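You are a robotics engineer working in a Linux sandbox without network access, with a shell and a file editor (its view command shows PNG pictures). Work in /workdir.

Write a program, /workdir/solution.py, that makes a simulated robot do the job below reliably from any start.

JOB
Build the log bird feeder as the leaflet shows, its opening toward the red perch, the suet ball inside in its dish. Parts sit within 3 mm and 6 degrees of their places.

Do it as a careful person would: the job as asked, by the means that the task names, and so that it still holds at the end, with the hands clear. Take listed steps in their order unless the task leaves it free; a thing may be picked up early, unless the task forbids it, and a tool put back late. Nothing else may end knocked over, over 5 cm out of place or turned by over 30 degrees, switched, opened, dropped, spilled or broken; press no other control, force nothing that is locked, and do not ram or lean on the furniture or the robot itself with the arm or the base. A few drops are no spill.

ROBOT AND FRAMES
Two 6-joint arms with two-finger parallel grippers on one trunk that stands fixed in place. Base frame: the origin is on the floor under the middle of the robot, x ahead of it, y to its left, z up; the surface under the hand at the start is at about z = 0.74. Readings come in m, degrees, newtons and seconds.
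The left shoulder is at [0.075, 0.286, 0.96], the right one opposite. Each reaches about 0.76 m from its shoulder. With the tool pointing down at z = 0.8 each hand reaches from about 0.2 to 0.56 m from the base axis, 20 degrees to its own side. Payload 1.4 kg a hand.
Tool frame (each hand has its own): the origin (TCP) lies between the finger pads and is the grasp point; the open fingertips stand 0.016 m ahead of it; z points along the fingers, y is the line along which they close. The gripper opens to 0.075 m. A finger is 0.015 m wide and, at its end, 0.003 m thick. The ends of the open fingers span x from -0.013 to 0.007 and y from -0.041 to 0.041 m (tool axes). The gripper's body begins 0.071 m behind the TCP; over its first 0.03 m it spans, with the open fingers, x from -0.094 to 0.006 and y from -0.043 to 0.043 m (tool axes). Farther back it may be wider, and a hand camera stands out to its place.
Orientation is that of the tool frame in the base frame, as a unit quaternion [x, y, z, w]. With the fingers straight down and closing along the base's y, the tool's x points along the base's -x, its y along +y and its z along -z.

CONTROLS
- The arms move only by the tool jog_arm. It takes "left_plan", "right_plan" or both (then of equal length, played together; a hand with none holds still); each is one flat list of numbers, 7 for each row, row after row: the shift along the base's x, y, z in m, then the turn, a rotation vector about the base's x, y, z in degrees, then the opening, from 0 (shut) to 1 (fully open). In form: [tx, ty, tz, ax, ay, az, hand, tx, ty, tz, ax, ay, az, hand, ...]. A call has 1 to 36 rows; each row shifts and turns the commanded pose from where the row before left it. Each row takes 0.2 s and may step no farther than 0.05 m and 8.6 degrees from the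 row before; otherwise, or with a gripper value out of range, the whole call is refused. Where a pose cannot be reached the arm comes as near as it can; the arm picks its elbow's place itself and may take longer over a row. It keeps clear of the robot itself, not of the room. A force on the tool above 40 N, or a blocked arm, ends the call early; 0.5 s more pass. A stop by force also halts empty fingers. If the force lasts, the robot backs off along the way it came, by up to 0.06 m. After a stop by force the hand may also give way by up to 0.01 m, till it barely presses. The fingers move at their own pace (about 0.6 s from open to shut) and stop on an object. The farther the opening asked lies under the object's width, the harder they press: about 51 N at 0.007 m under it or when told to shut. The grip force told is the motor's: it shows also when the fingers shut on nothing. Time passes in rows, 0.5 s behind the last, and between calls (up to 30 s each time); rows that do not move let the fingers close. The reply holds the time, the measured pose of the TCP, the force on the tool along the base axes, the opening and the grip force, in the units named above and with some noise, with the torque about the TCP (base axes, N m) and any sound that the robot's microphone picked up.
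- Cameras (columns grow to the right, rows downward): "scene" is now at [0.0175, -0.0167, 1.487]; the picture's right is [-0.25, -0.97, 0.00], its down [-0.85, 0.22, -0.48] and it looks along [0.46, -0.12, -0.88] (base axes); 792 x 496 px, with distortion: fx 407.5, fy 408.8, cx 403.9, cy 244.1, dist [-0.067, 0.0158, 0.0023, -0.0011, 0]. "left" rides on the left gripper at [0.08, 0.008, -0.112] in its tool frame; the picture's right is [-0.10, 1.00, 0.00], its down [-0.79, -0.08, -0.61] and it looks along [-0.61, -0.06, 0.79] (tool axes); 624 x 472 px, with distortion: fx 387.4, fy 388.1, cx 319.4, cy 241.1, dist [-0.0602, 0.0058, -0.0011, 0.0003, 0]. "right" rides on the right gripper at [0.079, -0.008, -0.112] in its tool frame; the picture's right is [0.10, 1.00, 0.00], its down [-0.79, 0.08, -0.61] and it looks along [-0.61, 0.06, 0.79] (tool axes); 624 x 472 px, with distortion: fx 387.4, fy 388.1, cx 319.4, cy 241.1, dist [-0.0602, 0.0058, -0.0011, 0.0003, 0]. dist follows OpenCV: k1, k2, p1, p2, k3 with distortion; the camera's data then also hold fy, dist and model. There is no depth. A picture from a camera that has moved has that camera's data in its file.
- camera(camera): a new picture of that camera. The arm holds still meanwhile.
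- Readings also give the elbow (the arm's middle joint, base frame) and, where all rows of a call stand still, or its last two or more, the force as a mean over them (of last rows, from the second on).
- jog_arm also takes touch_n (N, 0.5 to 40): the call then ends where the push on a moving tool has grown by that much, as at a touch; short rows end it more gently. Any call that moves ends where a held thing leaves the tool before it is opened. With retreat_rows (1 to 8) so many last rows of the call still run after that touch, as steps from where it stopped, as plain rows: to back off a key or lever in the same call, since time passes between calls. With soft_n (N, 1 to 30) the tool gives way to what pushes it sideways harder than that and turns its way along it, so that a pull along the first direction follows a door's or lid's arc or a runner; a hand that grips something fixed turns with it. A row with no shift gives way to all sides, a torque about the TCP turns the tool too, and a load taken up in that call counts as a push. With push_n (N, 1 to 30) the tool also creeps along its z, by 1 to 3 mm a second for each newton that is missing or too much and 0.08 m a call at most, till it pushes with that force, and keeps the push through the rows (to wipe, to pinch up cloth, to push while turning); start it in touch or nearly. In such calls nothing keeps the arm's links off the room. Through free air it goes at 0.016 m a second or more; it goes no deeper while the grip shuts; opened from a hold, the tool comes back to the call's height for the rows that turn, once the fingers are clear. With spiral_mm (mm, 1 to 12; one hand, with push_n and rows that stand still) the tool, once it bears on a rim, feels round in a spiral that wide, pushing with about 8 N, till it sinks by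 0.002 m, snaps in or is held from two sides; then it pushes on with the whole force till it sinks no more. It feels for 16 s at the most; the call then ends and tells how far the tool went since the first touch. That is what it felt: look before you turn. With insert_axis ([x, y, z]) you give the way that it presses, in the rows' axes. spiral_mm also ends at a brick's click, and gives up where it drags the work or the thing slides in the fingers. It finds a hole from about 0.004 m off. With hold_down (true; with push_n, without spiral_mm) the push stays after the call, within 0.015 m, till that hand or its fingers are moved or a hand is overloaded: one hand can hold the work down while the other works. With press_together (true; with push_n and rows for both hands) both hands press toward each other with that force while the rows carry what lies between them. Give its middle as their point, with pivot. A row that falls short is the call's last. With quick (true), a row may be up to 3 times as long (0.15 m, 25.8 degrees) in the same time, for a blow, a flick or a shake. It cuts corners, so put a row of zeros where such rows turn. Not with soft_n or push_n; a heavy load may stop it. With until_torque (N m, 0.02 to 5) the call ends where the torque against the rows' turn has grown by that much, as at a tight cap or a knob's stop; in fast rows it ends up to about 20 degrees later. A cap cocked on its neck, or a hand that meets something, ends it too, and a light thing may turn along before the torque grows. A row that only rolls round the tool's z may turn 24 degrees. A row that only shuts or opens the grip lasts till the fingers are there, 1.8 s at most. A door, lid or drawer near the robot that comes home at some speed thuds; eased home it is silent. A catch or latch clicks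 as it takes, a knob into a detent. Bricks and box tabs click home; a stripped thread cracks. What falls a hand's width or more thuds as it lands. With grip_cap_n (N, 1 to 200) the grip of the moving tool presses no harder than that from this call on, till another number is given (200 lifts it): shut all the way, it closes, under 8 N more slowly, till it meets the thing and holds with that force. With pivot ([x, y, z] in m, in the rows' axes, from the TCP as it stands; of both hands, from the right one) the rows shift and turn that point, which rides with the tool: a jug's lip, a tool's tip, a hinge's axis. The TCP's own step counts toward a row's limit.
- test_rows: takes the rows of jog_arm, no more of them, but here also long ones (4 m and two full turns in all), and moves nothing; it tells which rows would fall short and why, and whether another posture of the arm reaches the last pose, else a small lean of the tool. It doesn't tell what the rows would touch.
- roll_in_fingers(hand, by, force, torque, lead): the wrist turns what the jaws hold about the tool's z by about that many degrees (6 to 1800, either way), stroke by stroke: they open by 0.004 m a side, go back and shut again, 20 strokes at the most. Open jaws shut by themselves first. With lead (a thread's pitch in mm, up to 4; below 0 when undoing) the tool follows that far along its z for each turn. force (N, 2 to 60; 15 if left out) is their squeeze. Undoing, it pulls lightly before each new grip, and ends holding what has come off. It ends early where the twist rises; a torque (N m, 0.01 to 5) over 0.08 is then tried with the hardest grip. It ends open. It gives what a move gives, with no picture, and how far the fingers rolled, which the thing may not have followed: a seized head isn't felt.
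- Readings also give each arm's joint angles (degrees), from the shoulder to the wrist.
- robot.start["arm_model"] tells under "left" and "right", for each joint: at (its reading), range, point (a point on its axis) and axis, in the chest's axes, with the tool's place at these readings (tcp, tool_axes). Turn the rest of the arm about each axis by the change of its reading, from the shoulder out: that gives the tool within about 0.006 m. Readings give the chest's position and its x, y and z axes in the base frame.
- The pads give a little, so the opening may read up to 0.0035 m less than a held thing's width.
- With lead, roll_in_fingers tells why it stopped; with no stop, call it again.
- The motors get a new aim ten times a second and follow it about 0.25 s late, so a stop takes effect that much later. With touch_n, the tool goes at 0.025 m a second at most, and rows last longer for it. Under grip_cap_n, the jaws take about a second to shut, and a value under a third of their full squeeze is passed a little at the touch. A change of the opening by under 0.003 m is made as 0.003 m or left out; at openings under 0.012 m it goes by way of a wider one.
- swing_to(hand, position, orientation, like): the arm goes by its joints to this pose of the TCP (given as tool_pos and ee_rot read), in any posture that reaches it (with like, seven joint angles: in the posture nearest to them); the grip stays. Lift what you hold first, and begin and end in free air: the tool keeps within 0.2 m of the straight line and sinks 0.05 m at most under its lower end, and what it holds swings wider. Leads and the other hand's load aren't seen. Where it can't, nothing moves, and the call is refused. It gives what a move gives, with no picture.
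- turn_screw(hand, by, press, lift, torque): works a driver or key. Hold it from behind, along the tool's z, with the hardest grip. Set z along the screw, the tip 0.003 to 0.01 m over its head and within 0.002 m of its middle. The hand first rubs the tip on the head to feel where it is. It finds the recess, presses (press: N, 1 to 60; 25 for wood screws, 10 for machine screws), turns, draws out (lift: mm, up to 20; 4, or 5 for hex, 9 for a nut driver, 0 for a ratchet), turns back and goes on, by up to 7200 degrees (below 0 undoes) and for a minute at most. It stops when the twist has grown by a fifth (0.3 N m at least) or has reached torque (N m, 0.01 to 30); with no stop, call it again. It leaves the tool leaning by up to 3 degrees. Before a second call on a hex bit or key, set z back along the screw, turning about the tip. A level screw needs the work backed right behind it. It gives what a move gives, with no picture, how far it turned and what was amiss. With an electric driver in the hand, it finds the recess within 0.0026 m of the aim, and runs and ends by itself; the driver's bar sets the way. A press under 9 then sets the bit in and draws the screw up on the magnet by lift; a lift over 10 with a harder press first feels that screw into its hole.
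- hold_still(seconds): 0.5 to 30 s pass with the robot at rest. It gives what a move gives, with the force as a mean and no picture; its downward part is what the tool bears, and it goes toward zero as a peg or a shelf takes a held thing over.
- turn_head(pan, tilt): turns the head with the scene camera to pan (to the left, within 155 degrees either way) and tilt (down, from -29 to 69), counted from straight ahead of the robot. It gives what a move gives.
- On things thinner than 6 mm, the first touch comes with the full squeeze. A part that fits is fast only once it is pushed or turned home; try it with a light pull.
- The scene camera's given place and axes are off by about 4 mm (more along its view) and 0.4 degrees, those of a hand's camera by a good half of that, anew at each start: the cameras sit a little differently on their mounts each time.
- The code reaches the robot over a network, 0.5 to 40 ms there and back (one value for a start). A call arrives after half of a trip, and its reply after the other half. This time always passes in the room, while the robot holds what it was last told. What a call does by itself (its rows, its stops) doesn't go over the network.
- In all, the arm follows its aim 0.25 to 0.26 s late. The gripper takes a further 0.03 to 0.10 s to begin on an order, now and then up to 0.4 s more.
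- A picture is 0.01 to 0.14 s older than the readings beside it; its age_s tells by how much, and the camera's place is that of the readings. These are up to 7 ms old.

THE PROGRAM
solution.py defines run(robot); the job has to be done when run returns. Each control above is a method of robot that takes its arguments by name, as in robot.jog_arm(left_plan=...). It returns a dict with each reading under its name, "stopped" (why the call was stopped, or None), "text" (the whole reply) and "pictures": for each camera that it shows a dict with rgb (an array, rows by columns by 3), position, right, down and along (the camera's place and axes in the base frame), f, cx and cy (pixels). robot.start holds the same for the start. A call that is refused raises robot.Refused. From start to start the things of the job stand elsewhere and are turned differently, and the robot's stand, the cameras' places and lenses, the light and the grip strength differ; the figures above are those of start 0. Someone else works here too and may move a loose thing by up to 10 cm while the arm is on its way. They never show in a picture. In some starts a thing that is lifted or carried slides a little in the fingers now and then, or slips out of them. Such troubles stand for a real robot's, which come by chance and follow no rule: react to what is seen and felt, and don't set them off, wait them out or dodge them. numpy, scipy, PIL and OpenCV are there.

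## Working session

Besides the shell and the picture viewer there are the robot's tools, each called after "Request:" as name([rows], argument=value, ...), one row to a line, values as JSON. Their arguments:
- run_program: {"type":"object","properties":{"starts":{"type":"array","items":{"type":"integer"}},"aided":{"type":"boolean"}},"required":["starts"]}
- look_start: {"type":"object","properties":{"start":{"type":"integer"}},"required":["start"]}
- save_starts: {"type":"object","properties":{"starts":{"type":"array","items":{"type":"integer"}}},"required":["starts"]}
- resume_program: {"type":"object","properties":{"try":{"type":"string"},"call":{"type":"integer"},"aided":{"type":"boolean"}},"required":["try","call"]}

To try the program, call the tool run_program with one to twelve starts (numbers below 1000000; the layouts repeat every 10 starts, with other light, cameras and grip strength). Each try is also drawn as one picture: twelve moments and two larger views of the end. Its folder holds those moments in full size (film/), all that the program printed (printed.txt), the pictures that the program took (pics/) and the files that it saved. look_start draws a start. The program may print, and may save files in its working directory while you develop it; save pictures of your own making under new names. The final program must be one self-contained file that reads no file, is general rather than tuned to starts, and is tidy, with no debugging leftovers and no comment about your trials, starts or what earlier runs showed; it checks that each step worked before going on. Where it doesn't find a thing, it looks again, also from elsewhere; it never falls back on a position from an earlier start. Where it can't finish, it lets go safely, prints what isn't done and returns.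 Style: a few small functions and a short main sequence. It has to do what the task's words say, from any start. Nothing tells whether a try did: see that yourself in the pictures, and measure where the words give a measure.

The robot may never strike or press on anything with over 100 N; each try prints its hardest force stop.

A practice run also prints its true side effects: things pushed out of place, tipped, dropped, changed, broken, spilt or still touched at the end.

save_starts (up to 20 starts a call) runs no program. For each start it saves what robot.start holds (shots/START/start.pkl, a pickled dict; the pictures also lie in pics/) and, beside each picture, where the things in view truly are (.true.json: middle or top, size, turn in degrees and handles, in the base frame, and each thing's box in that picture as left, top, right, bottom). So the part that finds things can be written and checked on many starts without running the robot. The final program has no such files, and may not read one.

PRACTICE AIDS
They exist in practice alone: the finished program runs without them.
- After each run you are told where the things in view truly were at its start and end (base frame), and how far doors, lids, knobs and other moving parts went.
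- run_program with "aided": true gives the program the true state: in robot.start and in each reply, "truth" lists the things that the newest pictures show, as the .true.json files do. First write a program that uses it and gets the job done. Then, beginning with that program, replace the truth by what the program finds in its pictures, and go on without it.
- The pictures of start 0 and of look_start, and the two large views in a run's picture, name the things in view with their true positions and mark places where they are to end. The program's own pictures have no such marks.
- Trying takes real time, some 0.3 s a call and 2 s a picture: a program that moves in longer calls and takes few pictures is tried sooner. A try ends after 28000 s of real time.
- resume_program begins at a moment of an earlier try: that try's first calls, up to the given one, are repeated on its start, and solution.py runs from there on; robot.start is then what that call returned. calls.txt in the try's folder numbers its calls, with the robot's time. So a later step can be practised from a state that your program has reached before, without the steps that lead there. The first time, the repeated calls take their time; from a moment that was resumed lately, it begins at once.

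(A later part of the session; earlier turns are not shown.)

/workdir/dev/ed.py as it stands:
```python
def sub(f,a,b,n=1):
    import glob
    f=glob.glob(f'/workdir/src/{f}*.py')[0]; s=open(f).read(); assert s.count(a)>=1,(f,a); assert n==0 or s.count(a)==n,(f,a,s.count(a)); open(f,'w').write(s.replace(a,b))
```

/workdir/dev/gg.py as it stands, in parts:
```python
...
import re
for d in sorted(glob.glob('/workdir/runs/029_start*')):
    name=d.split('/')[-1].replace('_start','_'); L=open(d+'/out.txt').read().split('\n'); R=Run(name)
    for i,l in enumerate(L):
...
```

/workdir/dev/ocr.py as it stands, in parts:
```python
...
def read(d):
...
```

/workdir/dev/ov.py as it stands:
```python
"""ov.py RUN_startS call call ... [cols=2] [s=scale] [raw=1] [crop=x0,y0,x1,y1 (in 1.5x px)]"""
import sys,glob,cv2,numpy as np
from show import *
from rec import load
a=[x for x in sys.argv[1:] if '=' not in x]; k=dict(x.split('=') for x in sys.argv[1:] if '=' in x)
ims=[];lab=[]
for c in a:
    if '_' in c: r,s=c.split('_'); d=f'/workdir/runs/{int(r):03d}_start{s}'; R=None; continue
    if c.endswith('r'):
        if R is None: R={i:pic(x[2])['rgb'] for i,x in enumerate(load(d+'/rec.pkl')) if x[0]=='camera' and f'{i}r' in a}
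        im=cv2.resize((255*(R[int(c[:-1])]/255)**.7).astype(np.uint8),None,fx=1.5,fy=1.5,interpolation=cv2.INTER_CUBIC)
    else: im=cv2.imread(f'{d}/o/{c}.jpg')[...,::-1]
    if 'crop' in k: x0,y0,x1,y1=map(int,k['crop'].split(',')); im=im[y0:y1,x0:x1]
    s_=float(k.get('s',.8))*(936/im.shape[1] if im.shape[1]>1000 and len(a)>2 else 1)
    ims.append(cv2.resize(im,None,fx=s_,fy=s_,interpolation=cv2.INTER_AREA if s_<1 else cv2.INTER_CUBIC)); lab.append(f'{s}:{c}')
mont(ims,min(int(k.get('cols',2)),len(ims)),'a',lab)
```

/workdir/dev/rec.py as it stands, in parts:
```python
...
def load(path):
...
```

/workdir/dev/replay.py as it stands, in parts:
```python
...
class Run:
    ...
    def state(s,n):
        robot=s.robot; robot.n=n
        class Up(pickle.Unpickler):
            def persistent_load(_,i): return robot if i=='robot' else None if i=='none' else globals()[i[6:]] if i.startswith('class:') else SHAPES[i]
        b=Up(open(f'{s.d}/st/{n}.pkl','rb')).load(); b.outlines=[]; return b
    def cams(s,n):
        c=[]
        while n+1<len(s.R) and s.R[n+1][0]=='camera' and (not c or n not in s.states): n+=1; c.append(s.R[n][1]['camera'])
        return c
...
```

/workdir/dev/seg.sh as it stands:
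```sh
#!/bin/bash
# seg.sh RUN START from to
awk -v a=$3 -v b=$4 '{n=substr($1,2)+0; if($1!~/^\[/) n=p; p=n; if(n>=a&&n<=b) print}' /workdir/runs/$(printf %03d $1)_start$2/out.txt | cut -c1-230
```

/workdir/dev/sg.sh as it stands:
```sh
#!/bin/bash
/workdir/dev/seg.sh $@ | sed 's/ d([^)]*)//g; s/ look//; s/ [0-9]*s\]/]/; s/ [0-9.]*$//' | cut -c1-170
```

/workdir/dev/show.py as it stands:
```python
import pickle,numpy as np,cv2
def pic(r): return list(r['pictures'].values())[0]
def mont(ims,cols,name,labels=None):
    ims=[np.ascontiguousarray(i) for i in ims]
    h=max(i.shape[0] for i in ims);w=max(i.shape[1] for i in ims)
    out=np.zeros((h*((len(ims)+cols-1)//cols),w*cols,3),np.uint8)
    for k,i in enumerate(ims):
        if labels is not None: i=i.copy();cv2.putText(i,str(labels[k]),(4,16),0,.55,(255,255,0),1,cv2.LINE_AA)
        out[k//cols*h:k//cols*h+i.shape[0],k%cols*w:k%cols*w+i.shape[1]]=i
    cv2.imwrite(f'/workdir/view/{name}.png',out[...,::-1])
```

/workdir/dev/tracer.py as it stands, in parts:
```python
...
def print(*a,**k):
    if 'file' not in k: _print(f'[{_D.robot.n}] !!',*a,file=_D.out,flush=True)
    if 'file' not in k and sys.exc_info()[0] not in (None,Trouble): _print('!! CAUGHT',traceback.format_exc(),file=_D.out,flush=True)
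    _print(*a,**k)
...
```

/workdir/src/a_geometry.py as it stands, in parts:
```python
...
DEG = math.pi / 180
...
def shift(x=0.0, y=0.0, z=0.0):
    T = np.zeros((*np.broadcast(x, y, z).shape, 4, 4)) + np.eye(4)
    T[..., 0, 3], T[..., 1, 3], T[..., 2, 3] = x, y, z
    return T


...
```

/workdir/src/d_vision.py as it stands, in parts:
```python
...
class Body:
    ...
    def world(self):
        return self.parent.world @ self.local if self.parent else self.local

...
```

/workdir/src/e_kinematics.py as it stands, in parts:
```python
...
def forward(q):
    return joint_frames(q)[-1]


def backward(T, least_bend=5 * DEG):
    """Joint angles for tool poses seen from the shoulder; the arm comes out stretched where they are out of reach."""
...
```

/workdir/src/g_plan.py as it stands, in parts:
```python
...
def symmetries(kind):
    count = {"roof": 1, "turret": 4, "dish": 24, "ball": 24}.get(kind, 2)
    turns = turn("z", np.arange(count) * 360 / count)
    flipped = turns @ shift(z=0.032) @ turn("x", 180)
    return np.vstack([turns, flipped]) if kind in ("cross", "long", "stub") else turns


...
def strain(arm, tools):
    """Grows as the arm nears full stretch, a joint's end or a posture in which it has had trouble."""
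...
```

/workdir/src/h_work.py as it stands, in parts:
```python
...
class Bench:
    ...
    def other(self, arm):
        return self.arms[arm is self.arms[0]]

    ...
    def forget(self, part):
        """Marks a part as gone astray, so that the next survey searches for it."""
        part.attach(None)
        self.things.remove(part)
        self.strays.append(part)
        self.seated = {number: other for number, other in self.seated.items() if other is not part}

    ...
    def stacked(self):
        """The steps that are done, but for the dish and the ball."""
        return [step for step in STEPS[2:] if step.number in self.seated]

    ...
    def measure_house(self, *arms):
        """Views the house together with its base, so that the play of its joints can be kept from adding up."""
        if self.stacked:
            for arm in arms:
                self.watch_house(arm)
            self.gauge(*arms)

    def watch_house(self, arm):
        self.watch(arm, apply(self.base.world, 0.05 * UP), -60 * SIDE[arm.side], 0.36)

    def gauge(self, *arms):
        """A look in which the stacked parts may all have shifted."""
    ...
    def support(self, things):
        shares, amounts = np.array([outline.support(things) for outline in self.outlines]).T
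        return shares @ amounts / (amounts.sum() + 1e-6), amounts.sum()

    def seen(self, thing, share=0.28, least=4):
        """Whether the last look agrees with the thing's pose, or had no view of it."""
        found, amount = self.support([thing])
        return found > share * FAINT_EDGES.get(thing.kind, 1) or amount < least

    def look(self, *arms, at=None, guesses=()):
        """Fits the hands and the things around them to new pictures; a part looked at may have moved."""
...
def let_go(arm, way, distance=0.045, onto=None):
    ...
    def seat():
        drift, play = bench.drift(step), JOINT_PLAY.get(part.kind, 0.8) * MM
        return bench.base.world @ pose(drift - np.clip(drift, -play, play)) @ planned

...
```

View /workdir/view/a.png

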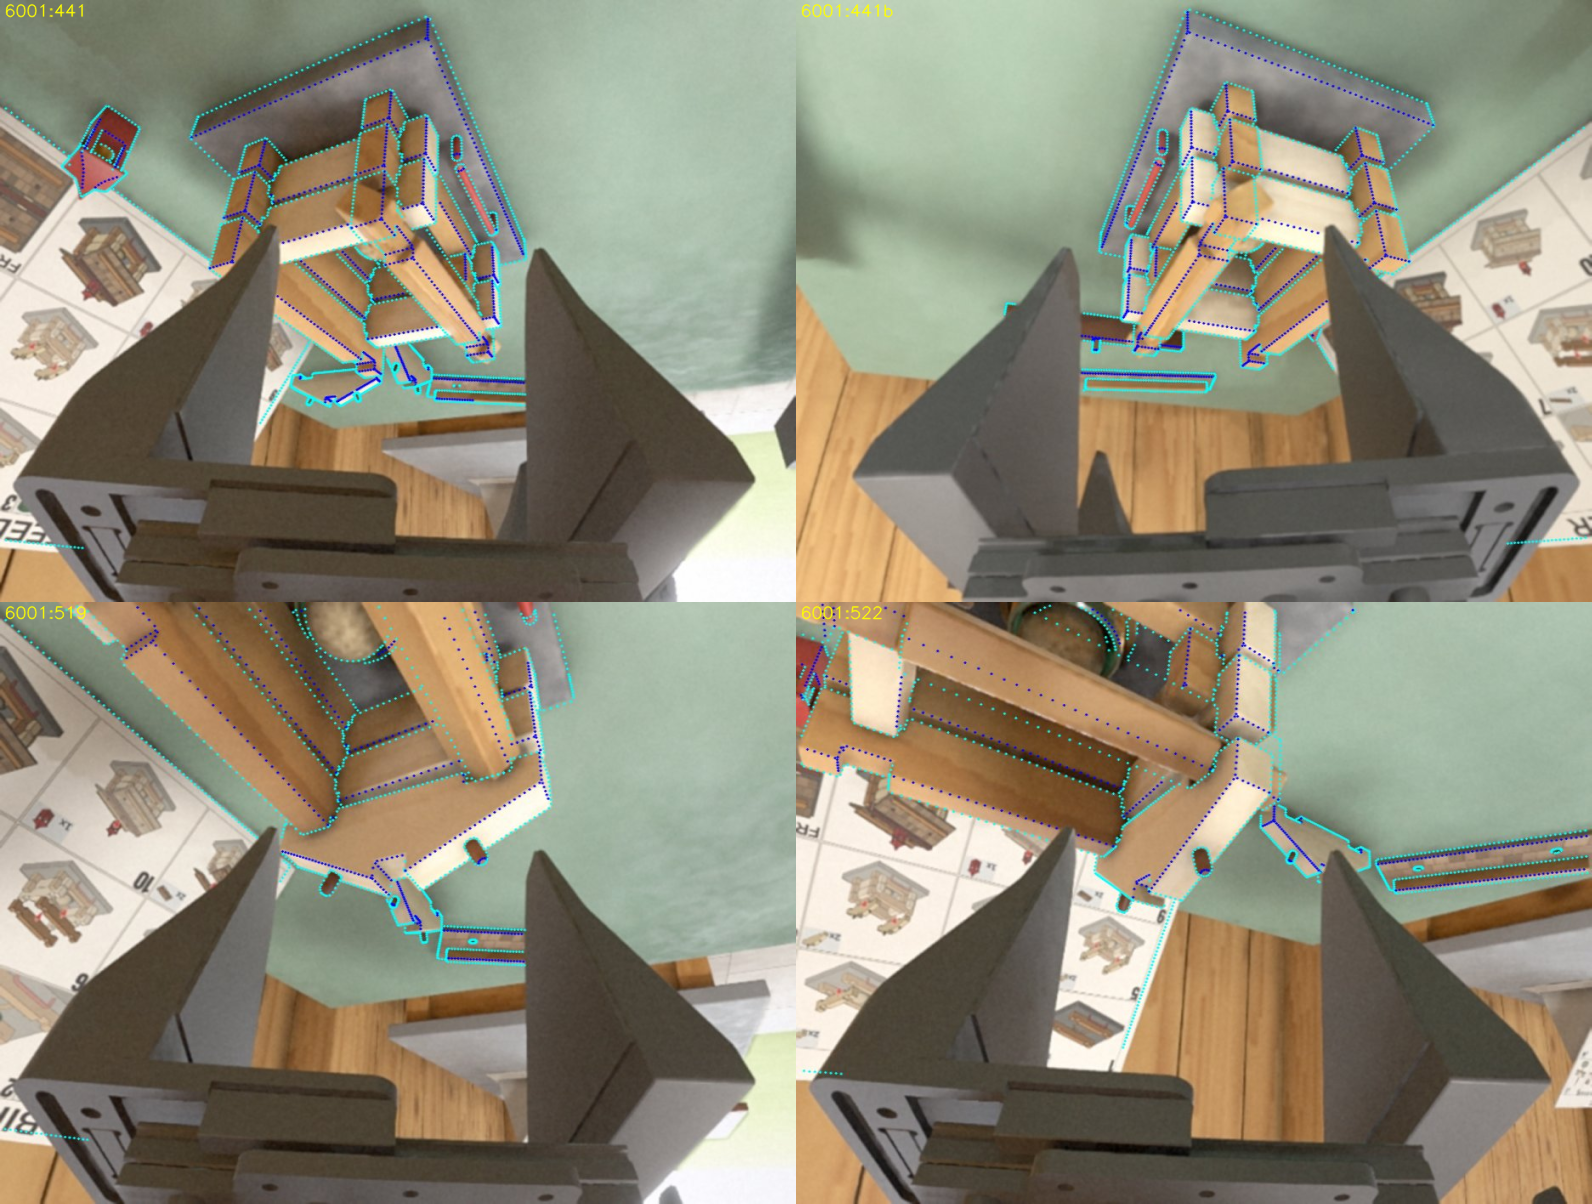

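```bash
cd /workdir/dev; python ov.py 29_6001 433 433b 437 437b 613 662 694 837 s=0.7 cols=2
```

```text
(no output)
```

View /workdir/view/a.png

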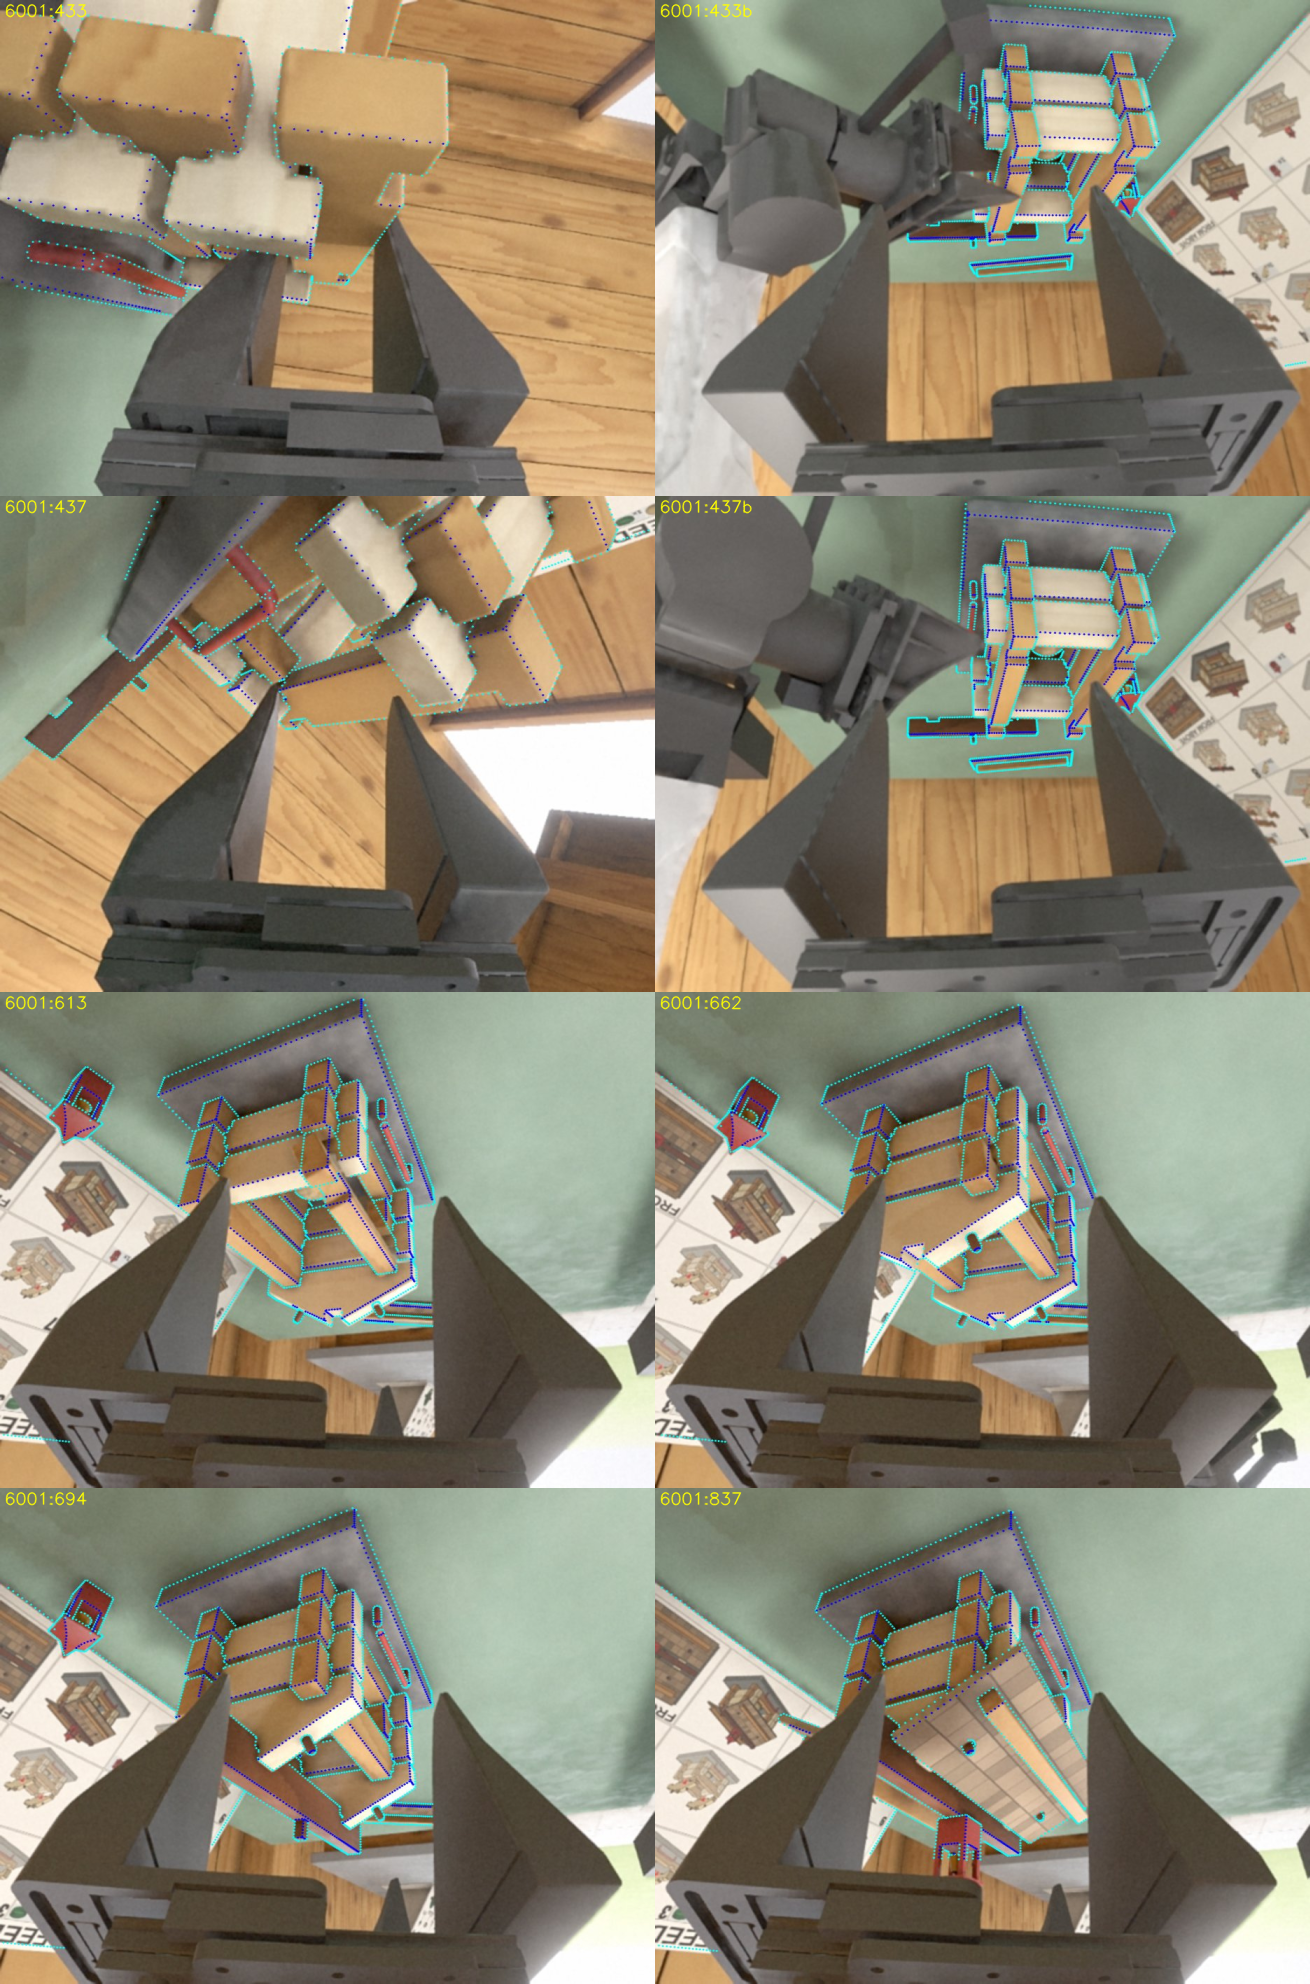

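```bash
cd /workdir/dev; cat > hs.py <<'E'
from replay import *
import re,collections
S=collections.defaultdict(list)
for d in sorted(glob.glob('/workdir/runs/029_start*')):
    name=d.split('/')[-1].replace('_start','_'); L=open(d+'/out.txt').read().split('\n'); R=Run(name)
    for i,l in enumerate(L):
        if 'HOUSE' in l:
            n=int(re.match(r'\[(\d+)',l)[1]); n0=max(s for s in R.states if s<n)
            b=R.state(n0); arms=[[a for a in b.arms if a.side==c][0] for c in R.cams(n0)]
            b.look(*arms); last=max(b.seated)
            for st in b.stacked: S[last,st.number].append((name,n,*b.support([b.seated[st.number]]),*b.support([b.base,*b.seated.values()])))
    pickle.dump(dict(S),open('hs.pkl','wb'))
E
OMP_NUM_THREADS=1 timeout 575 python hs.py; cat > a_.py <<'E'
import pickle,numpy as np
S=pickle.load(open('hs.pkl','rb'))
for (last,k),v in sorted(S.items()):
    if last-k<3:
        a=np.array([x[2:] for x in v]); o=np.argsort(a[:,0])
        print(last,k,len(v),'med %.2f/%.0f'%tuple(np.median(a[:,:2],0)),' '.join(f'{v[i][0][-4:]}:{a[i,0]:.2f}/{a[i,1]:.0f}({a[i,2]:.2f})' for i in o[:3]))
E
python a_.py
```

```text
2 2 12 med 0.65/148 6005:0.54/140(0.55) 6002:0.57/149(0.54) 6003:0.59/143(0.57)
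3 2 12 med 0.66/147 6005:0.52/127(0.52) 6003:0.59/141(0.55) 6012:0.60/142(0.55)
3 3 12 med 0.57/152 6005:0.46/147(0.52) 6000:0.55/149(0.53) 6008:0.55/154(0.56)
4 2 12 med 0.62/118 6005:0.47/108(0.51) 6007:0.55/113(0.55) 6003:0.56/113(0.54)
4 3 12 med 0.54/121 6005:0.43/117(0.51) 6007:0.52/120(0.55) 6004:0.52/121(0.53)
4 4 12 med 0.71/125 6012:0.63/117(0.54) 6002:0.65/117(0.51) 6004:0.67/124(0.53)
5 3 12 med 0.53/121 6005:0.42/118(0.52) 6007:0.51/120(0.56) 6002:0.51/121(0.52)
5 4 12 med 0.71/124 6012:0.62/118(0.53) 6002:0.65/117(0.52) 6004:0.69/130(0.55)
5 5 12 med 0.64/70 6012:0.59/70(0.53) 6006:0.61/71(0.55) 6009:0.62/70(0.56)
6 4 12 med 0.70/123 6012:0.65/118(0.54) 6002:0.66/120(0.52) 6000:0.69/132(0.54)
6 5 12 med 0.63/70 6004:0.60/71(0.55) 6013:0.60/70(0.53) 6005:0.61/70(0.50)
6 6 12 med 0.57/66 6005:0.43/62(0.50) 6002:0.49/63(0.52) 6012:0.55/63(0.54)
7 5 12 med 0.53/43 6005:0.46/44(0.49) 6012:0.48/43(0.51) 6002:0.49/43(0.50)
7 6 12 med 0.57/65 6005:0.47/62(0.49) 6002:0.49/63(0.50) 6007:0.54/65(0.52)
7 7 12 med 0.61/119 6013:0.55/108(0.50) 6009:0.57/117(0.54) 6004:0.57/117(0.52)
8 6 12 med 0.41/45 6005:0.36/45(0.48) 6012:0.39/43(0.50) 6000:0.39/45(0.51)
8 7 12 med 0.62/121 6013:0.57/115(0.49) 6003:0.57/114(0.51) 6009:0.59/119(0.53)
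8 8 12 med 0.59/123 6005:0.50/114(0.48) 6002:0.55/129(0.48) 6012:0.56/122(0.50)
9 7 12 med 0.59/98 6009:0.54/91(0.51) 6005:0.57/99(0.47) 6004:0.59/97(0.49)
9 8 12 med 0.56/100 6005:0.44/100(0.47) 6004:0.53/100(0.49) 6002:0.54/100(0.47)
9 9 12 med 0.68/105 6008:0.60/104(0.51) 6000:0.63/109(0.50) 6013:0.64/108(0.47)
10 8 12 med 0.54/78 6005:0.47/78(0.50) 6003:0.52/74(0.51) 6006:0.52/76(0.51)
10 9 12 med 0.72/106 6000:0.61/104(0.50) 6013:0.64/107(0.50) 6008:0.65/114(0.54)
10 10 12 med 0.59/152 6001:0.21/148(0.48) 6006:0.53/155(0.51) 6000:0.57/152(0.50)
11 9 12 med 0.68/86 6000:0.61/87(0.50) 6008:0.63/86(0.54) 6013:0.64/87(0.51)
11 10 12 med 0.56/128 6001:0.27/123(0.46) 6004:0.54/122(0.50) 6005:0.55/125(0.47)
11 11 12 med 0.65/127 6001:0.56/144(0.46) 6005:0.62/128(0.47) 6002:0.62/127(0.48)
12 10 12 med 0.53/102 6001:0.32/112(0.48) 6004:0.46/99(0.47) 6005:0.48/101(0.47)
12 11 12 med 0.67/128 6002:0.62/126(0.47) 6005:0.62/125(0.47) 6004:0.63/122(0.47)
12 12 12 med 0.58/125 6005:0.47/121(0.47) 6004:0.48/125(0.47) 6001:0.53/124(0.48)
13 11 12 med 0.64/89 6005:0.59/86(0.45) 6002:0.61/91(0.47) 6001:0.62/100(0.51)
13 12 12 med 0.55/90 6005:0.48/90(0.45) 6004:0.52/90(0.47) 6002:0.54/90(0.47)
13 13 12 med 0.59/136 6004:0.49/128(0.47) 6000:0.54/134(0.49) 6013:0.55/139(0.48)
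14 12 12 med 0.57/89 6004:0.53/89(0.47) 6000:0.55/89(0.48) 6002:0.55/91(0.46)
14 13 12 med 0.59/138 6000:0.48/145(0.48) 6013:0.49/136(0.47) 6006:0.50/136(0.50)
14 14 12 med 0.55/69 6004:0.34/46(0.47) 6013:0.50/74(0.47) 6002:0.51/66(0.46)
15 13 12 med 0.59/105 6013:0.48/108(0.46) 6006:0.48/98(0.46) 6008:0.50/104(0.46)
15 14 12 med 0.53/75 6005:0.45/77(0.42) 6004:0.50/96(0.44) 6012:0.51/75(0.45)
15 15 12 med 0.45/289 6002:0.41/303(0.42) 6008:0.43/292(0.46) 6006:0.43/296(0.46)
16 14 12 med 0.53/63 6005:0.43/61(0.42) 6013:0.44/58(0.44) 6002:0.46/68(0.41)
16 15 12 med 0.45/297 6002:0.40/311(0.41) 6012:0.42/305(0.43) 6000:0.42/301(0.43)
16 16 12 med 0.44/96 6002:0.40/106(0.41) 6005:0.41/89(0.42) 6000:0.42/100(0.43)
```

```bash
cd /workdir/dev; cat > b_.py <<'E'
from ed import sub
sub('g','''    cost += np.repeat(np.abs(leans) / 2.5, len(symmetries(kind)))[:, None]
''','''    cost += np.repeat(np.abs(leans) / 2.5, len(symmetries(kind)))[:, None]
    cost += np.where(from_above(tools, seat), 0, 2 + 2 * strain(arm, tools @ shift(z=-0.05)))
''')
sub('g','''def seat_costs(kind, seat, arm, holds, ground):''','''def from_above(tools, seat):
    """Whether a hand can leave a seat upward; otherwise it has to draw back sideways."""
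    return np.abs(tools[..., :3, 1] @ seat[:3, 2]) < 0.5


def seat_costs(kind, seat, arm, holds, ground):''')
sub('h','''            from_above = abs(arm.hand.world[:3, 1] @ way) < 0.5
            return let_go(arm, way if from_above else -arm.hand.world[:3, 2], onto=bench.base)''','''            return let_go(arm, way if from_above(arm.hand.world, target) else -arm.hand.world[:3, 2], onto=bench.base)''')
sub('h','''        if self.stacked:
            for arm in arms:
                self.watch_house(arm)
            self.gauge(*arms)
''','''        for arm in arms:
            self.watch_house(arm)
        self.gauge(*arms)
        usual, top = self.support([self.base, *self.seated.values()])[0], self.stacked[-1].seat[2, 3]
        for part in [self.seated[step.number] for step in self.stacked if step.seat[2, 3] > top - 0.01]:
            if not self.seen(part, 0.6 * usual, 30):
                self.forget(part)
''')
sub('h','''            bench.seated[step.number] = part
            return bench.measure_house(arm, bench.other(arm))
''','''            bench.seated[step.number] = part
            if bench.stacked:
                bench.measure_house(arm, bench.other(arm))
            return
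''')
sub('h','''        """Views the house together with its base, so that the play of its joints can be kept from adding up."""''','''        """Views the whole house to measure the play in its joints, and forgets a part on top that has been upset."""''')
E
python b_.py; grep -n FAINT_EDGES ../src/*.py | head -3; bash sg.sh 29 6003 385 450 | cut -c1-160 | grep -v "seats\|HOUSE"; echo; bash sg.sh 29 6012 463 510 | cut -c1-160 | grep -v "seats\|HOUSE"; echo;  bash sg.sh 29 6004 268 345 | cut -c1-160 | grep -v "seats\|HOUSE"
```

```text
../src/dd_search.py:3:FAINT_EDGES = {"dish": 0.55, "ball": 0.6, "leaflet": 0.6}
../src/dd_search.py:78:        return gain * share * uprightness(body), share > 0.35 * FAINT_EDGES.get(kind, 1) and gain > 0.15 * area, body
../src/dd_search.py:152:        sure = shares @ amounts > 0.25 * FAINT_EDGES.get(kind, 1) * (amounts.sum() + 10) and sunk < 0.006
[387]   rl sup.50/.61 part.62/71,.70/64 pinch(2.3 0.1 -1.8 -0.1 0.3 0.1) err(1.0 -2.0 13.6 -0.5 -0.8 0.1) F(1 -0 1)
[390]   rl sup.50/.62 part.67/73,.72/68 pinch(2.4 0.1 -1.8 -0.1 0.3 0.0) err(-0.3 0.6 17.6 0.4 0.1 0.2) F(-1 -1 1)
[393]   rl sup.49/.60 part.56/73,.70/51 pinch(2.2 0.1 -1.5 -0.1 0.3 0.1) err(0.3 -0.5 -0.6 0.1 -0.2 -0.0) F(0 -0 1)
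[395]   CHECK
[397]   rl sup.53/.62 part.83/91,.71/65 err(0.7 -0.0 0.1 0.3 0.1 -0.1) F(-3 -1 -2)
[401]   rl sup.45/.60 part.67/53,.67/52 err(1.1 0.2 0.1 0.5 0.0 -0.1) F(4 -1 1)
[404] survey True 19 gone [] new []
[404] === STEP 10 long
[404] PICK long right (673 -516 763) tilt55 lean0 c3.0 at(53 -0 17) w18 o37 mis0 q(-10 84 27 32 -47 -47)
[406]   r sup.42 part.51/88 err(-33.6 -7.2 -30.0 -0.9 0.0 0.5) F(-4 1 1)
[408]   r sup.44 part.52/96 err(-31.9 -10.7 -29.8 -0.1 0.1 -0.3) F(-4 0 2)
[410]   r sup.44 part.52/93 err(-27.1 -12.4 -28.0 0.4 0.2 -0.7) F(-6 1 1)
[412]   r sup.44 part.52/87 err(-35.1 -7.8 -30.0 -0.5 -0.2 0.7) F(-3 0 1)
[414]   r sup.45 part.54/96 err(-29.7 -13.1 -30.2 0.4 0.6 -0.8) F(-6 1 1)
[414] !! Trouble: the right hand does not come to its place
[418] survey True 19 gone [] new []
[418] === STEP 10 long
[418] PICK long right (679 -537 769) tilt51 lean5 c4.9 at(33 -0 23) w18 o45 mis11 q(-14 74 44 15 -33 -37)
[420]   r sup.52 part.52/96 err(-34.9 2.4 -27.1 0.1 -0.2 -0.7) F(-1 -0 2)
[422]   r sup.34 part.26/92 err(2.6 -1.0 0.8 0.3 0.6 0.0) F(-8 2 2)
[424]   shut 17.3 56.7 F(-7 1 1)
[426]   REFIT long (0.7 -0.0 0.7 -0.0 1.2 -0.0)
[426]   r sup.53 part.48/65 pinch(1.1 0.1 0.9 0.1 1.7 0.4) err(1.8 -0.1 -0.2 -0.1 -1.1 -0.4) F(-2 -1 -2)
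[426] DOWN long right (279 13 768) tilt52 lean-0 q(45 30 137 -28 38 39)
[429]   r sup.46 part.57/62 pinch(1.8 0.1 1.7 0.0 2.8 0.3) err(2.2 -2.1 13.0 -1.1 -0.9 0.4) F(-0 -1 2)
[434] survey True 19 gone [] new []
[434] === STEP 10 long
[434] PICK long right (280 23 769) tilt7 lean-0 c0.7 at(31 -0 21) w18 o41 mis0 q(64 51 80 51 -5 33)
[436]   r sup.65 part.84/126 err(5.7 -2.6 -48.9 0.5 0.2 -1.0) F(-2 -1 2)
[438]   r sup.64 part.74/96 err(0.6 -0.3 0.1 -0.2 -0.1 0.1) F(0 -1 2)
[440]   shut 17.3 58.9 F(-2 -3 2)
[442]   r sup.56 part.69/96 pinch(0.0 0.1 -0.6 0.1 0.4 0.0) err(0.7 -0.1 0.7 -0.1 -0.6 -0.0) F(1 0 -3)
[442] SEAT long right (461 -236 858) tilt7 lean0 q(20 36 87 57 -7 70)
[446]   rl sup.46/.54 part.56/90,.63/57 pinch(0.2 0.1 -1.8 0.1 0.2 0.1) err(-2.5 4.3 44.6 0.6 1.6 -1.0) F(-4 -2 -2)
[449]   rl sup.40/.54 part.45/85,.64/65 pinch(0.1 0.0 -1.8 0.1 0.1 0.1) err(0.4 -1.0 14.7 -0.5 0.3 0.0) F(-0 -0 1)

[465] survey True 19 gone [] new []
[465] === STEP 13 ridge
[465] PICK ridge right (523 -250 764) tilt29 lean-0 c1.2 at(-10 0 17) w14 o36 mis0 q(7 40 105 3 -2 -3)
[467]   r sup.48 part.57/102 err(-20.4 -1.0 -40.8 1.0 0.1 0.0) F(-0 -1 2)
[469]   r sup.44 part.41/122 err(0.1 -0.8 0.4 0.1 0.1 0.2) F(-1 0 3)
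[471]   shut 13.5 54.1 F(-1 0 1)
[473]   r sup.37 part.39/94 pinch(0.9 0.0 -1.4 0.4 0.2 0.1) err(-0.8 -0.1 1.8 -0.4 -0.1 -0.1) F(0 -0 -2)
[473] SEAT ridge right (497 -14 903) tilt29 lean0 q(30 52 47 62 25 56)
[474]   ROBOT jog_arm {'right hand out of reach, approached as far as the arm can': "row 14 (row 14: the arm can't take that pose from this posture; short by 0.
[474] !! Trouble: the right arm cannot get there
[477] survey True 19 gone [] new []
[477] === STEP 13 ridge
[477] SEAT ridge right (497 -14 903) tilt29 lean0 q(30 52 47 62 25 56)
[481]   rl sup.46/.58 part.23/93,.59/75 pinch(1.0 0.1 -1.0 0.5 0.7 0.1) err(2.4 12.6 44.2 0.6 0.5 1.1) F(-6 -4 -2)
[484]   rl sup.51/.59 part.24/92,.66/73 pinch(1.2 0.0 -1.8 0.4 0.8 0.1) err(-1.9 1.2 13.2 1.1 0.3 0.6) F(9 4 1)
[487]   rl sup.50/.60 part.23/93,.66/74 pinch(1.3 0.0 -2.0 0.5 0.7 0.1) err(-1.4 -2.2 17.2 0.0 0.1 0.0) F(7 4 1)
[490]   rl sup.50/.60 part.22/92,.68/74 pinch(1.2 -0.0 -2.0 0.4 0.7 0.1) err(-3.1 -1.5 19.1 -0.0 -0.2 -0.3) F(7 4 1)
[493]   rl sup.50/.60 part.21/92,.66/75 pinch(1.2 0.0 -1.9 0.4 0.8 0.0) err(1.3 -0.1 18.1 -0.4 0.3 0.2) F(8 4 2)
[496]   rl sup.50/.60 part.23/92,.66/75 pinch(1.3 0.0 -1.8 0.4 0.8 0.1) err(1.4 -1.5 17.2 0.3 -0.1 -0.2) F(8 4 0)
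[499]   rl sup.50/.60 part.21/88,.70/69 pinch(1.7 0.1 -2.0 0.4 0.8 0.0) err(-1.2 -2.9 3.6 -0.3 -0.3 -0.5) F(7 4 3)
[501]   CHECK
[503]   rl sup.54/.61 part.60/91,.73/77 err(0.8 -2.0 -0.2 -0.1 -0.1 0.1) F(-6 -3 -2)
[507]   rl sup.43/.58 part.63/65,.62/64 err(0.9 -2.4 -0.2 -0.6 -0.0 0.1) F(3 2 1)
[510] survey True 19 gone [] new []
[510] === STEP 14 roof
[510] PICK roof left (491 414 766) tilt9 lean0 c1.7 at(-11 -13 19) w12 o28 mis0 q(14 50 80 36 -0 -16)

[269] survey True 19 gone [] new []
[269] === STEP 6 stub
[269] PICK stub right (515 -540 772) tilt15 lean-0 c0.8 at(18 -0 24) w18 o44 mis0 q(-27 71 41 58 3 14)
[271]   r sup.53 part.74/65 err(-8.3 4.8 -39.6 -0.2 0.5 0.8) F(8 -3 -1)
[273]   r sup.53 part.76/67 err(-16.7 -0.5 -48.1 0.3 -0.7 -0.1) F(-1 1 1)
[275]   r sup.53 part.58/71 err(3.1 1.6 3.0 -0.3 0.4 -0.1) F(-8 4 1)
[277]   shut 17.3 51.0 F(2 -1 0)
[279]   r sup.50 part.49/68 pinch(-0.3 0.1 -2.5 -0.4 -1.2 0.3) err(3.4 -0.1 5.4 0.4 1.6 -0.3) F(1 -1 -3)
[279] SEAT stub right (454 -278 819) tilt13 lean-0 q(3 39 88 56 14 88)
[283]   rl sup.39/.61 part.26/68,.56/22 pinch(1.1 0.1 -4.2 -0.5 -0.3 0.3) err(3.3 2.3 48.0 0.4 -0.5 -0.3) F(6 0 0)
[286]   rl sup.33/.59 part.13/64,.52/23 pinch(2.0 0.1 -3.4 -0.5 -0.4 0.3) err(2.9 -0.2 17.2 0.3 0.4 -0.0) F(-0 -1 2)
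[289]   rl sup.32/.59 part.15/68,.50/24 pinch(0.9 0.1 -4.2 -0.5 -0.4 0.2) err(-1.3 -1.8 17.0 -0.4 0.2 0.1) F(-0 -1 2)
[292]   rl sup.33/.61 part.14/67,.53/23 pinch(0.8 0.1 -4.2 -0.5 -0.7 0.2) err(0.9 -0.4 17.1 0.1 0.2 0.2) F(-0 -1 2)
[295]   rl sup.30/.61 part.18/64,.49/21 pinch(0.6 0.2 -3.8 -0.5 -0.9 0.1) err(-0.6 0.4 -2.2 0.1 0.6 0.3) F(0 -1 2)
[297]   CHECK
[299]   REFIT stub (-0.4 -0.0 -0.1 -0.1 0.9 4.7)
[299]   rl sup.40/.63 part.44/56,.64/24 err(-0.9 0.3 -0.1 -0.4 0.9 5.6) F(1 -0 -2)
[302]   REFIT stub (-0.0 0.5 -0.2 -0.1 0.0 4.1)
[302]   rl sup.51/.63 part.49/51,.58/24 err(-0.5 0.3 0.0 0.0 -0.2 5.5) F(4 0 0)
[305]   REFIT stub (0.0 0.9 0.0 -0.0 -0.3 4.8)
[305]   rl sup.47/.62 part.37/43,.64/24 err(-0.3 0.5 0.1 -0.1 -0.5 5.5) F(3 -0 -0)
[305] !! Trouble: the stub does not sit right
[312] survey False 18 gone [] new []
[314] survey False 18 gone [] new []
[316] survey False 18 gone [] new []
[318]   r sup.70 part.00/0 err(388.9 -212.1 740.1 -0.4 -0.3 -84.2) F(-1 3 -2)
[319]   r sup.71 part.00/0 err(388.9 -212.1 740.1 -0.4 -0.3 -84.2) F(-1 3 -2)
[319]   LOCATE stub ('(456 -256 804)', 'up', '(0.1 -0.0 1.0)', 'propped') 3s
[319] === STEP 6 stub
[319] PICK stub right (458 -257 813) tilt9 lean6 c0.4 at(0 -2 17) w50 o75 mis0 q(3 44 82 51 6 6)
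[321]   r sup.60 part.70/64 err(-6.8 0.2 -41.2 -6.3 -0.7 -2.9) F(-1 1 2)
[323]   r sup.55 part.54/67 err(-0.6 -1.1 -0.2 0.3 -0.3 -0.3) F(-0 1 1)
[325]   shut 49.1 50.2 F(-6 -0 0)
[327]   r sup.63 part.63/83 pinch(-0.6 0.0 -2.5 -0.5 0.6 0.7) err(0.0 0.0 2.3 0.5 -0.9 -0.7) F(1 1 -3)
[327] SEAT stub right (456 -259 815) tilt6 lean-1 q(5 44 81 53 -1 -3)
[331]   rl sup.63/.59 part.60/83,.54/25 pinch(-0.5 0.0 -2.7 -0.5 0.5 0.7) err(0.9 -1.1 45.9 -0.5 -0.4 0.9) F(-4 -0 -0)
[334]   rl sup.59/.60 part.56/75,.44/24 pinch(-0.6 0.0 -2.7 -0.5 -0.0 0.7) err(-0.8 0.7 15.2 -0.3 0.2 -0.2) F(0 1 2)
[337]   rl sup.58/.61 part.54/69,.46/20 pinch(-0.6 0.0 -2.6 -0.5 0.1 0.7) err(-0.9 -1.3 0.5 -0.3 0.2 -0.2) F(-1 -1 0)
[339]   CHECK
[341]   rl sup.62/.62 part.65/60,.58/24 err(-0.8 -0.8 0.2 -0.1 0.0 0.2) F(1 0 -2)
[345]   rl sup.55/.60 part.55/40,.60/23 err(-0.8 -0.9 0.0 -0.2 -0.0 0.0) F(4 -1 -0)
```

```bash
cd /workdir/dev; grep -h ROBOT ../runs/02[789]_start*/out.txt | grep -v sound | cut -c1-330 | head -20; cat > a_.py <<'E'
from replay import *
R=Run('29_6012'); n=474
k=R.R[n][1]; p=np.array(k['right_plan']).reshape(-1,7); b=R.state(472); arm=b.arms[1]
T=forward(arm.aim)
for r in p:
    T=T.copy(); T[:3,3]+=r[:3]; T[:3,:3]=Rotation.from_rotvec(r[3:6],degrees=True).as_matrix()@T[:3,:3]; print((backward(T)/DEG).round(),(arm.shoulder@T)[:3,3])
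print(R.R[n][2]['text'][:1200]); print(R.R[472][2]['right_joint angles'])
E
OMP_NUM_THREADS=1 python a_.py; python ov.py 29_6003 404 410 s=0.8
```

```text
[660 2178s]   ROBOT jog_arm {'right hand out of reach, approached as far as the arm can': 'row 24 (row 24: the arm is stretched; short by 0.02 m and 3.0 degrees)'}
[310 943s]   ROBOT jog_arm {'stopped': 'stopped in row 7 (right hand): the held thing left the tool; the commanded pose is now the measured one', 'stopped in row 7 (right hand)': 'the held thing left the tool; the commanded pose is now the measured one'}
[384 1204s]   ROBOT jog_arm {'stopped': 'stopped in row 6 (right hand): the held thing left the tool; the commanded pose is now the measured one', 'stopped in row 6 (right hand)': 'the held thing left the tool; the commanded pose is now the measured one'}
[301 905s]   ROBOT jog_arm {'right hand out of reach, approached as far as the arm can': "row 2 (row 2: the arm can't take that pose from this posture; short by 0.01 m and 1.0 degrees)"}
[442 1417s]   ROBOT jog_arm {'stopped': 'stopped in row 12 (left hand): the held thing left the tool; the commanded pose is now the measured one', 'stopped in row 12 (left hand)': 'the held thing left the tool; the commanded pose is now the measured one'}
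[464 1487s]   ROBOT jog_arm {'stopped': 'stopped in row 7 (left hand): the held thing left the tool; the commanded pose is now the measured one', 'stopped in row 7 (left hand)': 'the held thing left the tool; the commanded pose is now the measured one'}
[538 1782s]   ROBOT jog_arm {'stopped': 'stopped in row 13 (right hand): the held thing left the tool; the commanded pose is now the measured one', 'stopped in row 13 (right hand)': 'the held thing left the tool; the commanded pose is now the measured one'}
[296 894s]   ROBOT jog_arm {'stopped': 'stopped in row 5 (right hand): the held thing left the tool; the commanded pose is now the measured one', 'stopped in row 5 (right hand)': 'the held thing left the tool; the commanded pose is now the measured one'}
[357 1108s]   ROBOT jog_arm {'stopped': 'stopped in row 5 (left hand): the held thing left the tool; the commanded pose is now the measured one', 'stopped in row 5 (left hand)': 'the held thing left the tool; the commanded pose is now the measured one'}
[125 340s]   ROBOT jog_arm {'stopped': 'stopped in row 4 (right hand): the held thing left the tool; the commanded pose is now the measured one', 'stopped in row 4 (right hand)': 'the held thing left the tool; the commanded pose is now the measured one'}
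[421 1298s]   ROBOT jog_arm {'stopped': 'stopped in row 5 (right hand): the held thing left the tool; the commanded pose is now the measured one', 'stopped in row 5 (right hand)': 'the held thing left the tool; the commanded pose is now the measured one'}
[701 2311s]   ROBOT jog_arm {'right hand out of reach, approached as far as the arm can': 'row 3 (row 3: joint 4 at its end (1 is at the shoulder); short by 0.007 m and 3.0 degrees)'}
[710 2326s]   ROBOT jog_arm {'right hand out of reach, approached as far as the arm can': 'row 2 (row 2: joint 4 at its end (1 is at the shoulder); short by 0.004 m and 1.0 degrees)'}
[717 2339s]   ROBOT jog_arm {'right hand out of reach, approached as far as the arm can': 'row 3 (row 3: joint 4 at its end (1 is at the shoulder); short by 0.006 m and 3.0 degrees)'}
[726 2355s]   ROBOT jog_arm {'right hand out of reach, approached as far as the arm can': 'row 1 (row 1: joint 4 at its end (1 is at the shoulder); short by 0.01 m and 1.0 degrees)'}
[735 2372s]   ROBOT jog_arm {'heard': 'thud'}
[86 204s]   ROBOT jog_arm {'stopped': 'stopped in row 8 (right hand): the held thing left the tool; the commanded pose is now the measured one', 'stopped in row 8 (right hand)': 'the held thing left the tool; the commanded pose is now the measured one'}
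[273 723s]   ROBOT jog_arm {'right hand out of reach, approached as far as the arm can': "row 21 (row 21: the arm can't take that pose from this posture; short by 0.011 m and 1.0 degrees)"}
[247 661s]   ROBOT jog_arm {'stopped': 'stopped in row 1 (right hand): the held thing left the tool; the commanded pose is now the measured one', 'stopped in row 1 (right hand)': 'the held thing left the tool; the commanded pose is now the measured one'}
[386 1144s]   ROBOT jog_arm {'stopped': 'stopped in row 1 (right hand): the held thing left the tool; the commanded pose is now the measured one', 'stopped in row 1 (right hand)': 'the held thing left the tool; the commanded pose is now the measured one'}
[ 8. 35. 96. 16. -0.  1.] [ 0.54 -0.23  0.83]
[10. 36. 91. 20.  2.  5.] [ 0.55 -0.21  0.85]
[11. 37. 85. 25.  4.  9.] [ 0.56 -0.2   0.86]
[13. 39. 79. 30.  6. 14.] [ 0.56 -0.18  0.88]
[15. 40. 74. 35.  8. 18.] [ 0.57 -0.16  0.89]
[16. 41. 68. 40.  9. 22.] [ 0.57 -0.14  0.91]
[18. 42. 62. 45. 11. 26.] [ 0.57 -0.12  0.93]
[20. 43. 57. 50. 13. 30.] [ 0.56 -0.1   0.94]
[21. 44. 51. 55. 15. 35.] [ 0.56 -0.09  0.96]
[23. 45. 45. 60. 17. 39.] [ 0.55 -0.07  0.98]
[25. 46. 40. 65. 19. 43.] [ 0.54 -0.05  0.99]
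[26. 47. 34. 70. 21. 47.] [ 0.53 -0.04  1.01]
[28. 49. 28. 75. 23. 52.] [ 0.52 -0.02  1.02]
[30. 50. 23. 79. 25. 56.] [ 0.5  -0.01  1.04]
[30. 53. 23. 79. 25. 56.] [ 0.5  -0.01  1.01]
[30. 56. 23. 79. 25. 56.] [ 0.51 -0.    0.99]
[30. 59. 23. 79. 25. 56.] [ 0.51 -0.    0.96]
clock: 885.7
left_tool_pos: [0.1094, 0.5609, 0.9878]
left_ee_rot: [-0.639, 0.765, 0.051, 0.071]
left_wrist_force: [0.5, 1.8, 1.6]
left_moment: [0.03, -0.05, -0.03]
left_opening: 0.0749
left_finger_force: 0.1
left_joint angles: [-79.7, -1.0, 0.0, 102.9, 68.1, 89.3, 0.1]
left_elbow: [0.063, 0.315, 1.224]
right_tool_pos: [0.5154, -0.0137, 1.0361]
right_ee_rot: [-0.657, 0.683, 0.141, 0.286]
right_wrist_force: [-2.6, -1.7, 0.3]
right_moment: [-0.03, -0.04, -0.06]
right_opening: 0.0135
right_finger_force: 54.1
right_joint angles: [28.5, 53.3, 0.0, 16.6, 80.5, 66.3, -53.0]
right_elbow: [0.264, -0.1901, 1.1181]
right hand out of reach, approached as far as the arm can: row 14 (row 14: the arm can't take that pose from this posture; short by 0.013 m and 3.0 degrees)
right joints allow a turn about the tool's z of: [0.0, 0.0]
chest position: [-0.0001, -0.0001, 0.96]
chest axes: [[1.0, 0.0, 0.0], [0.0, 1.0, 0.0], [0.0, 0.0, 1.0]]
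head pan, tilt: [3.0, 62.0]
[6.7, 34.6, 0.0, 101.8, 9.7, 91.6, 2.9]
```

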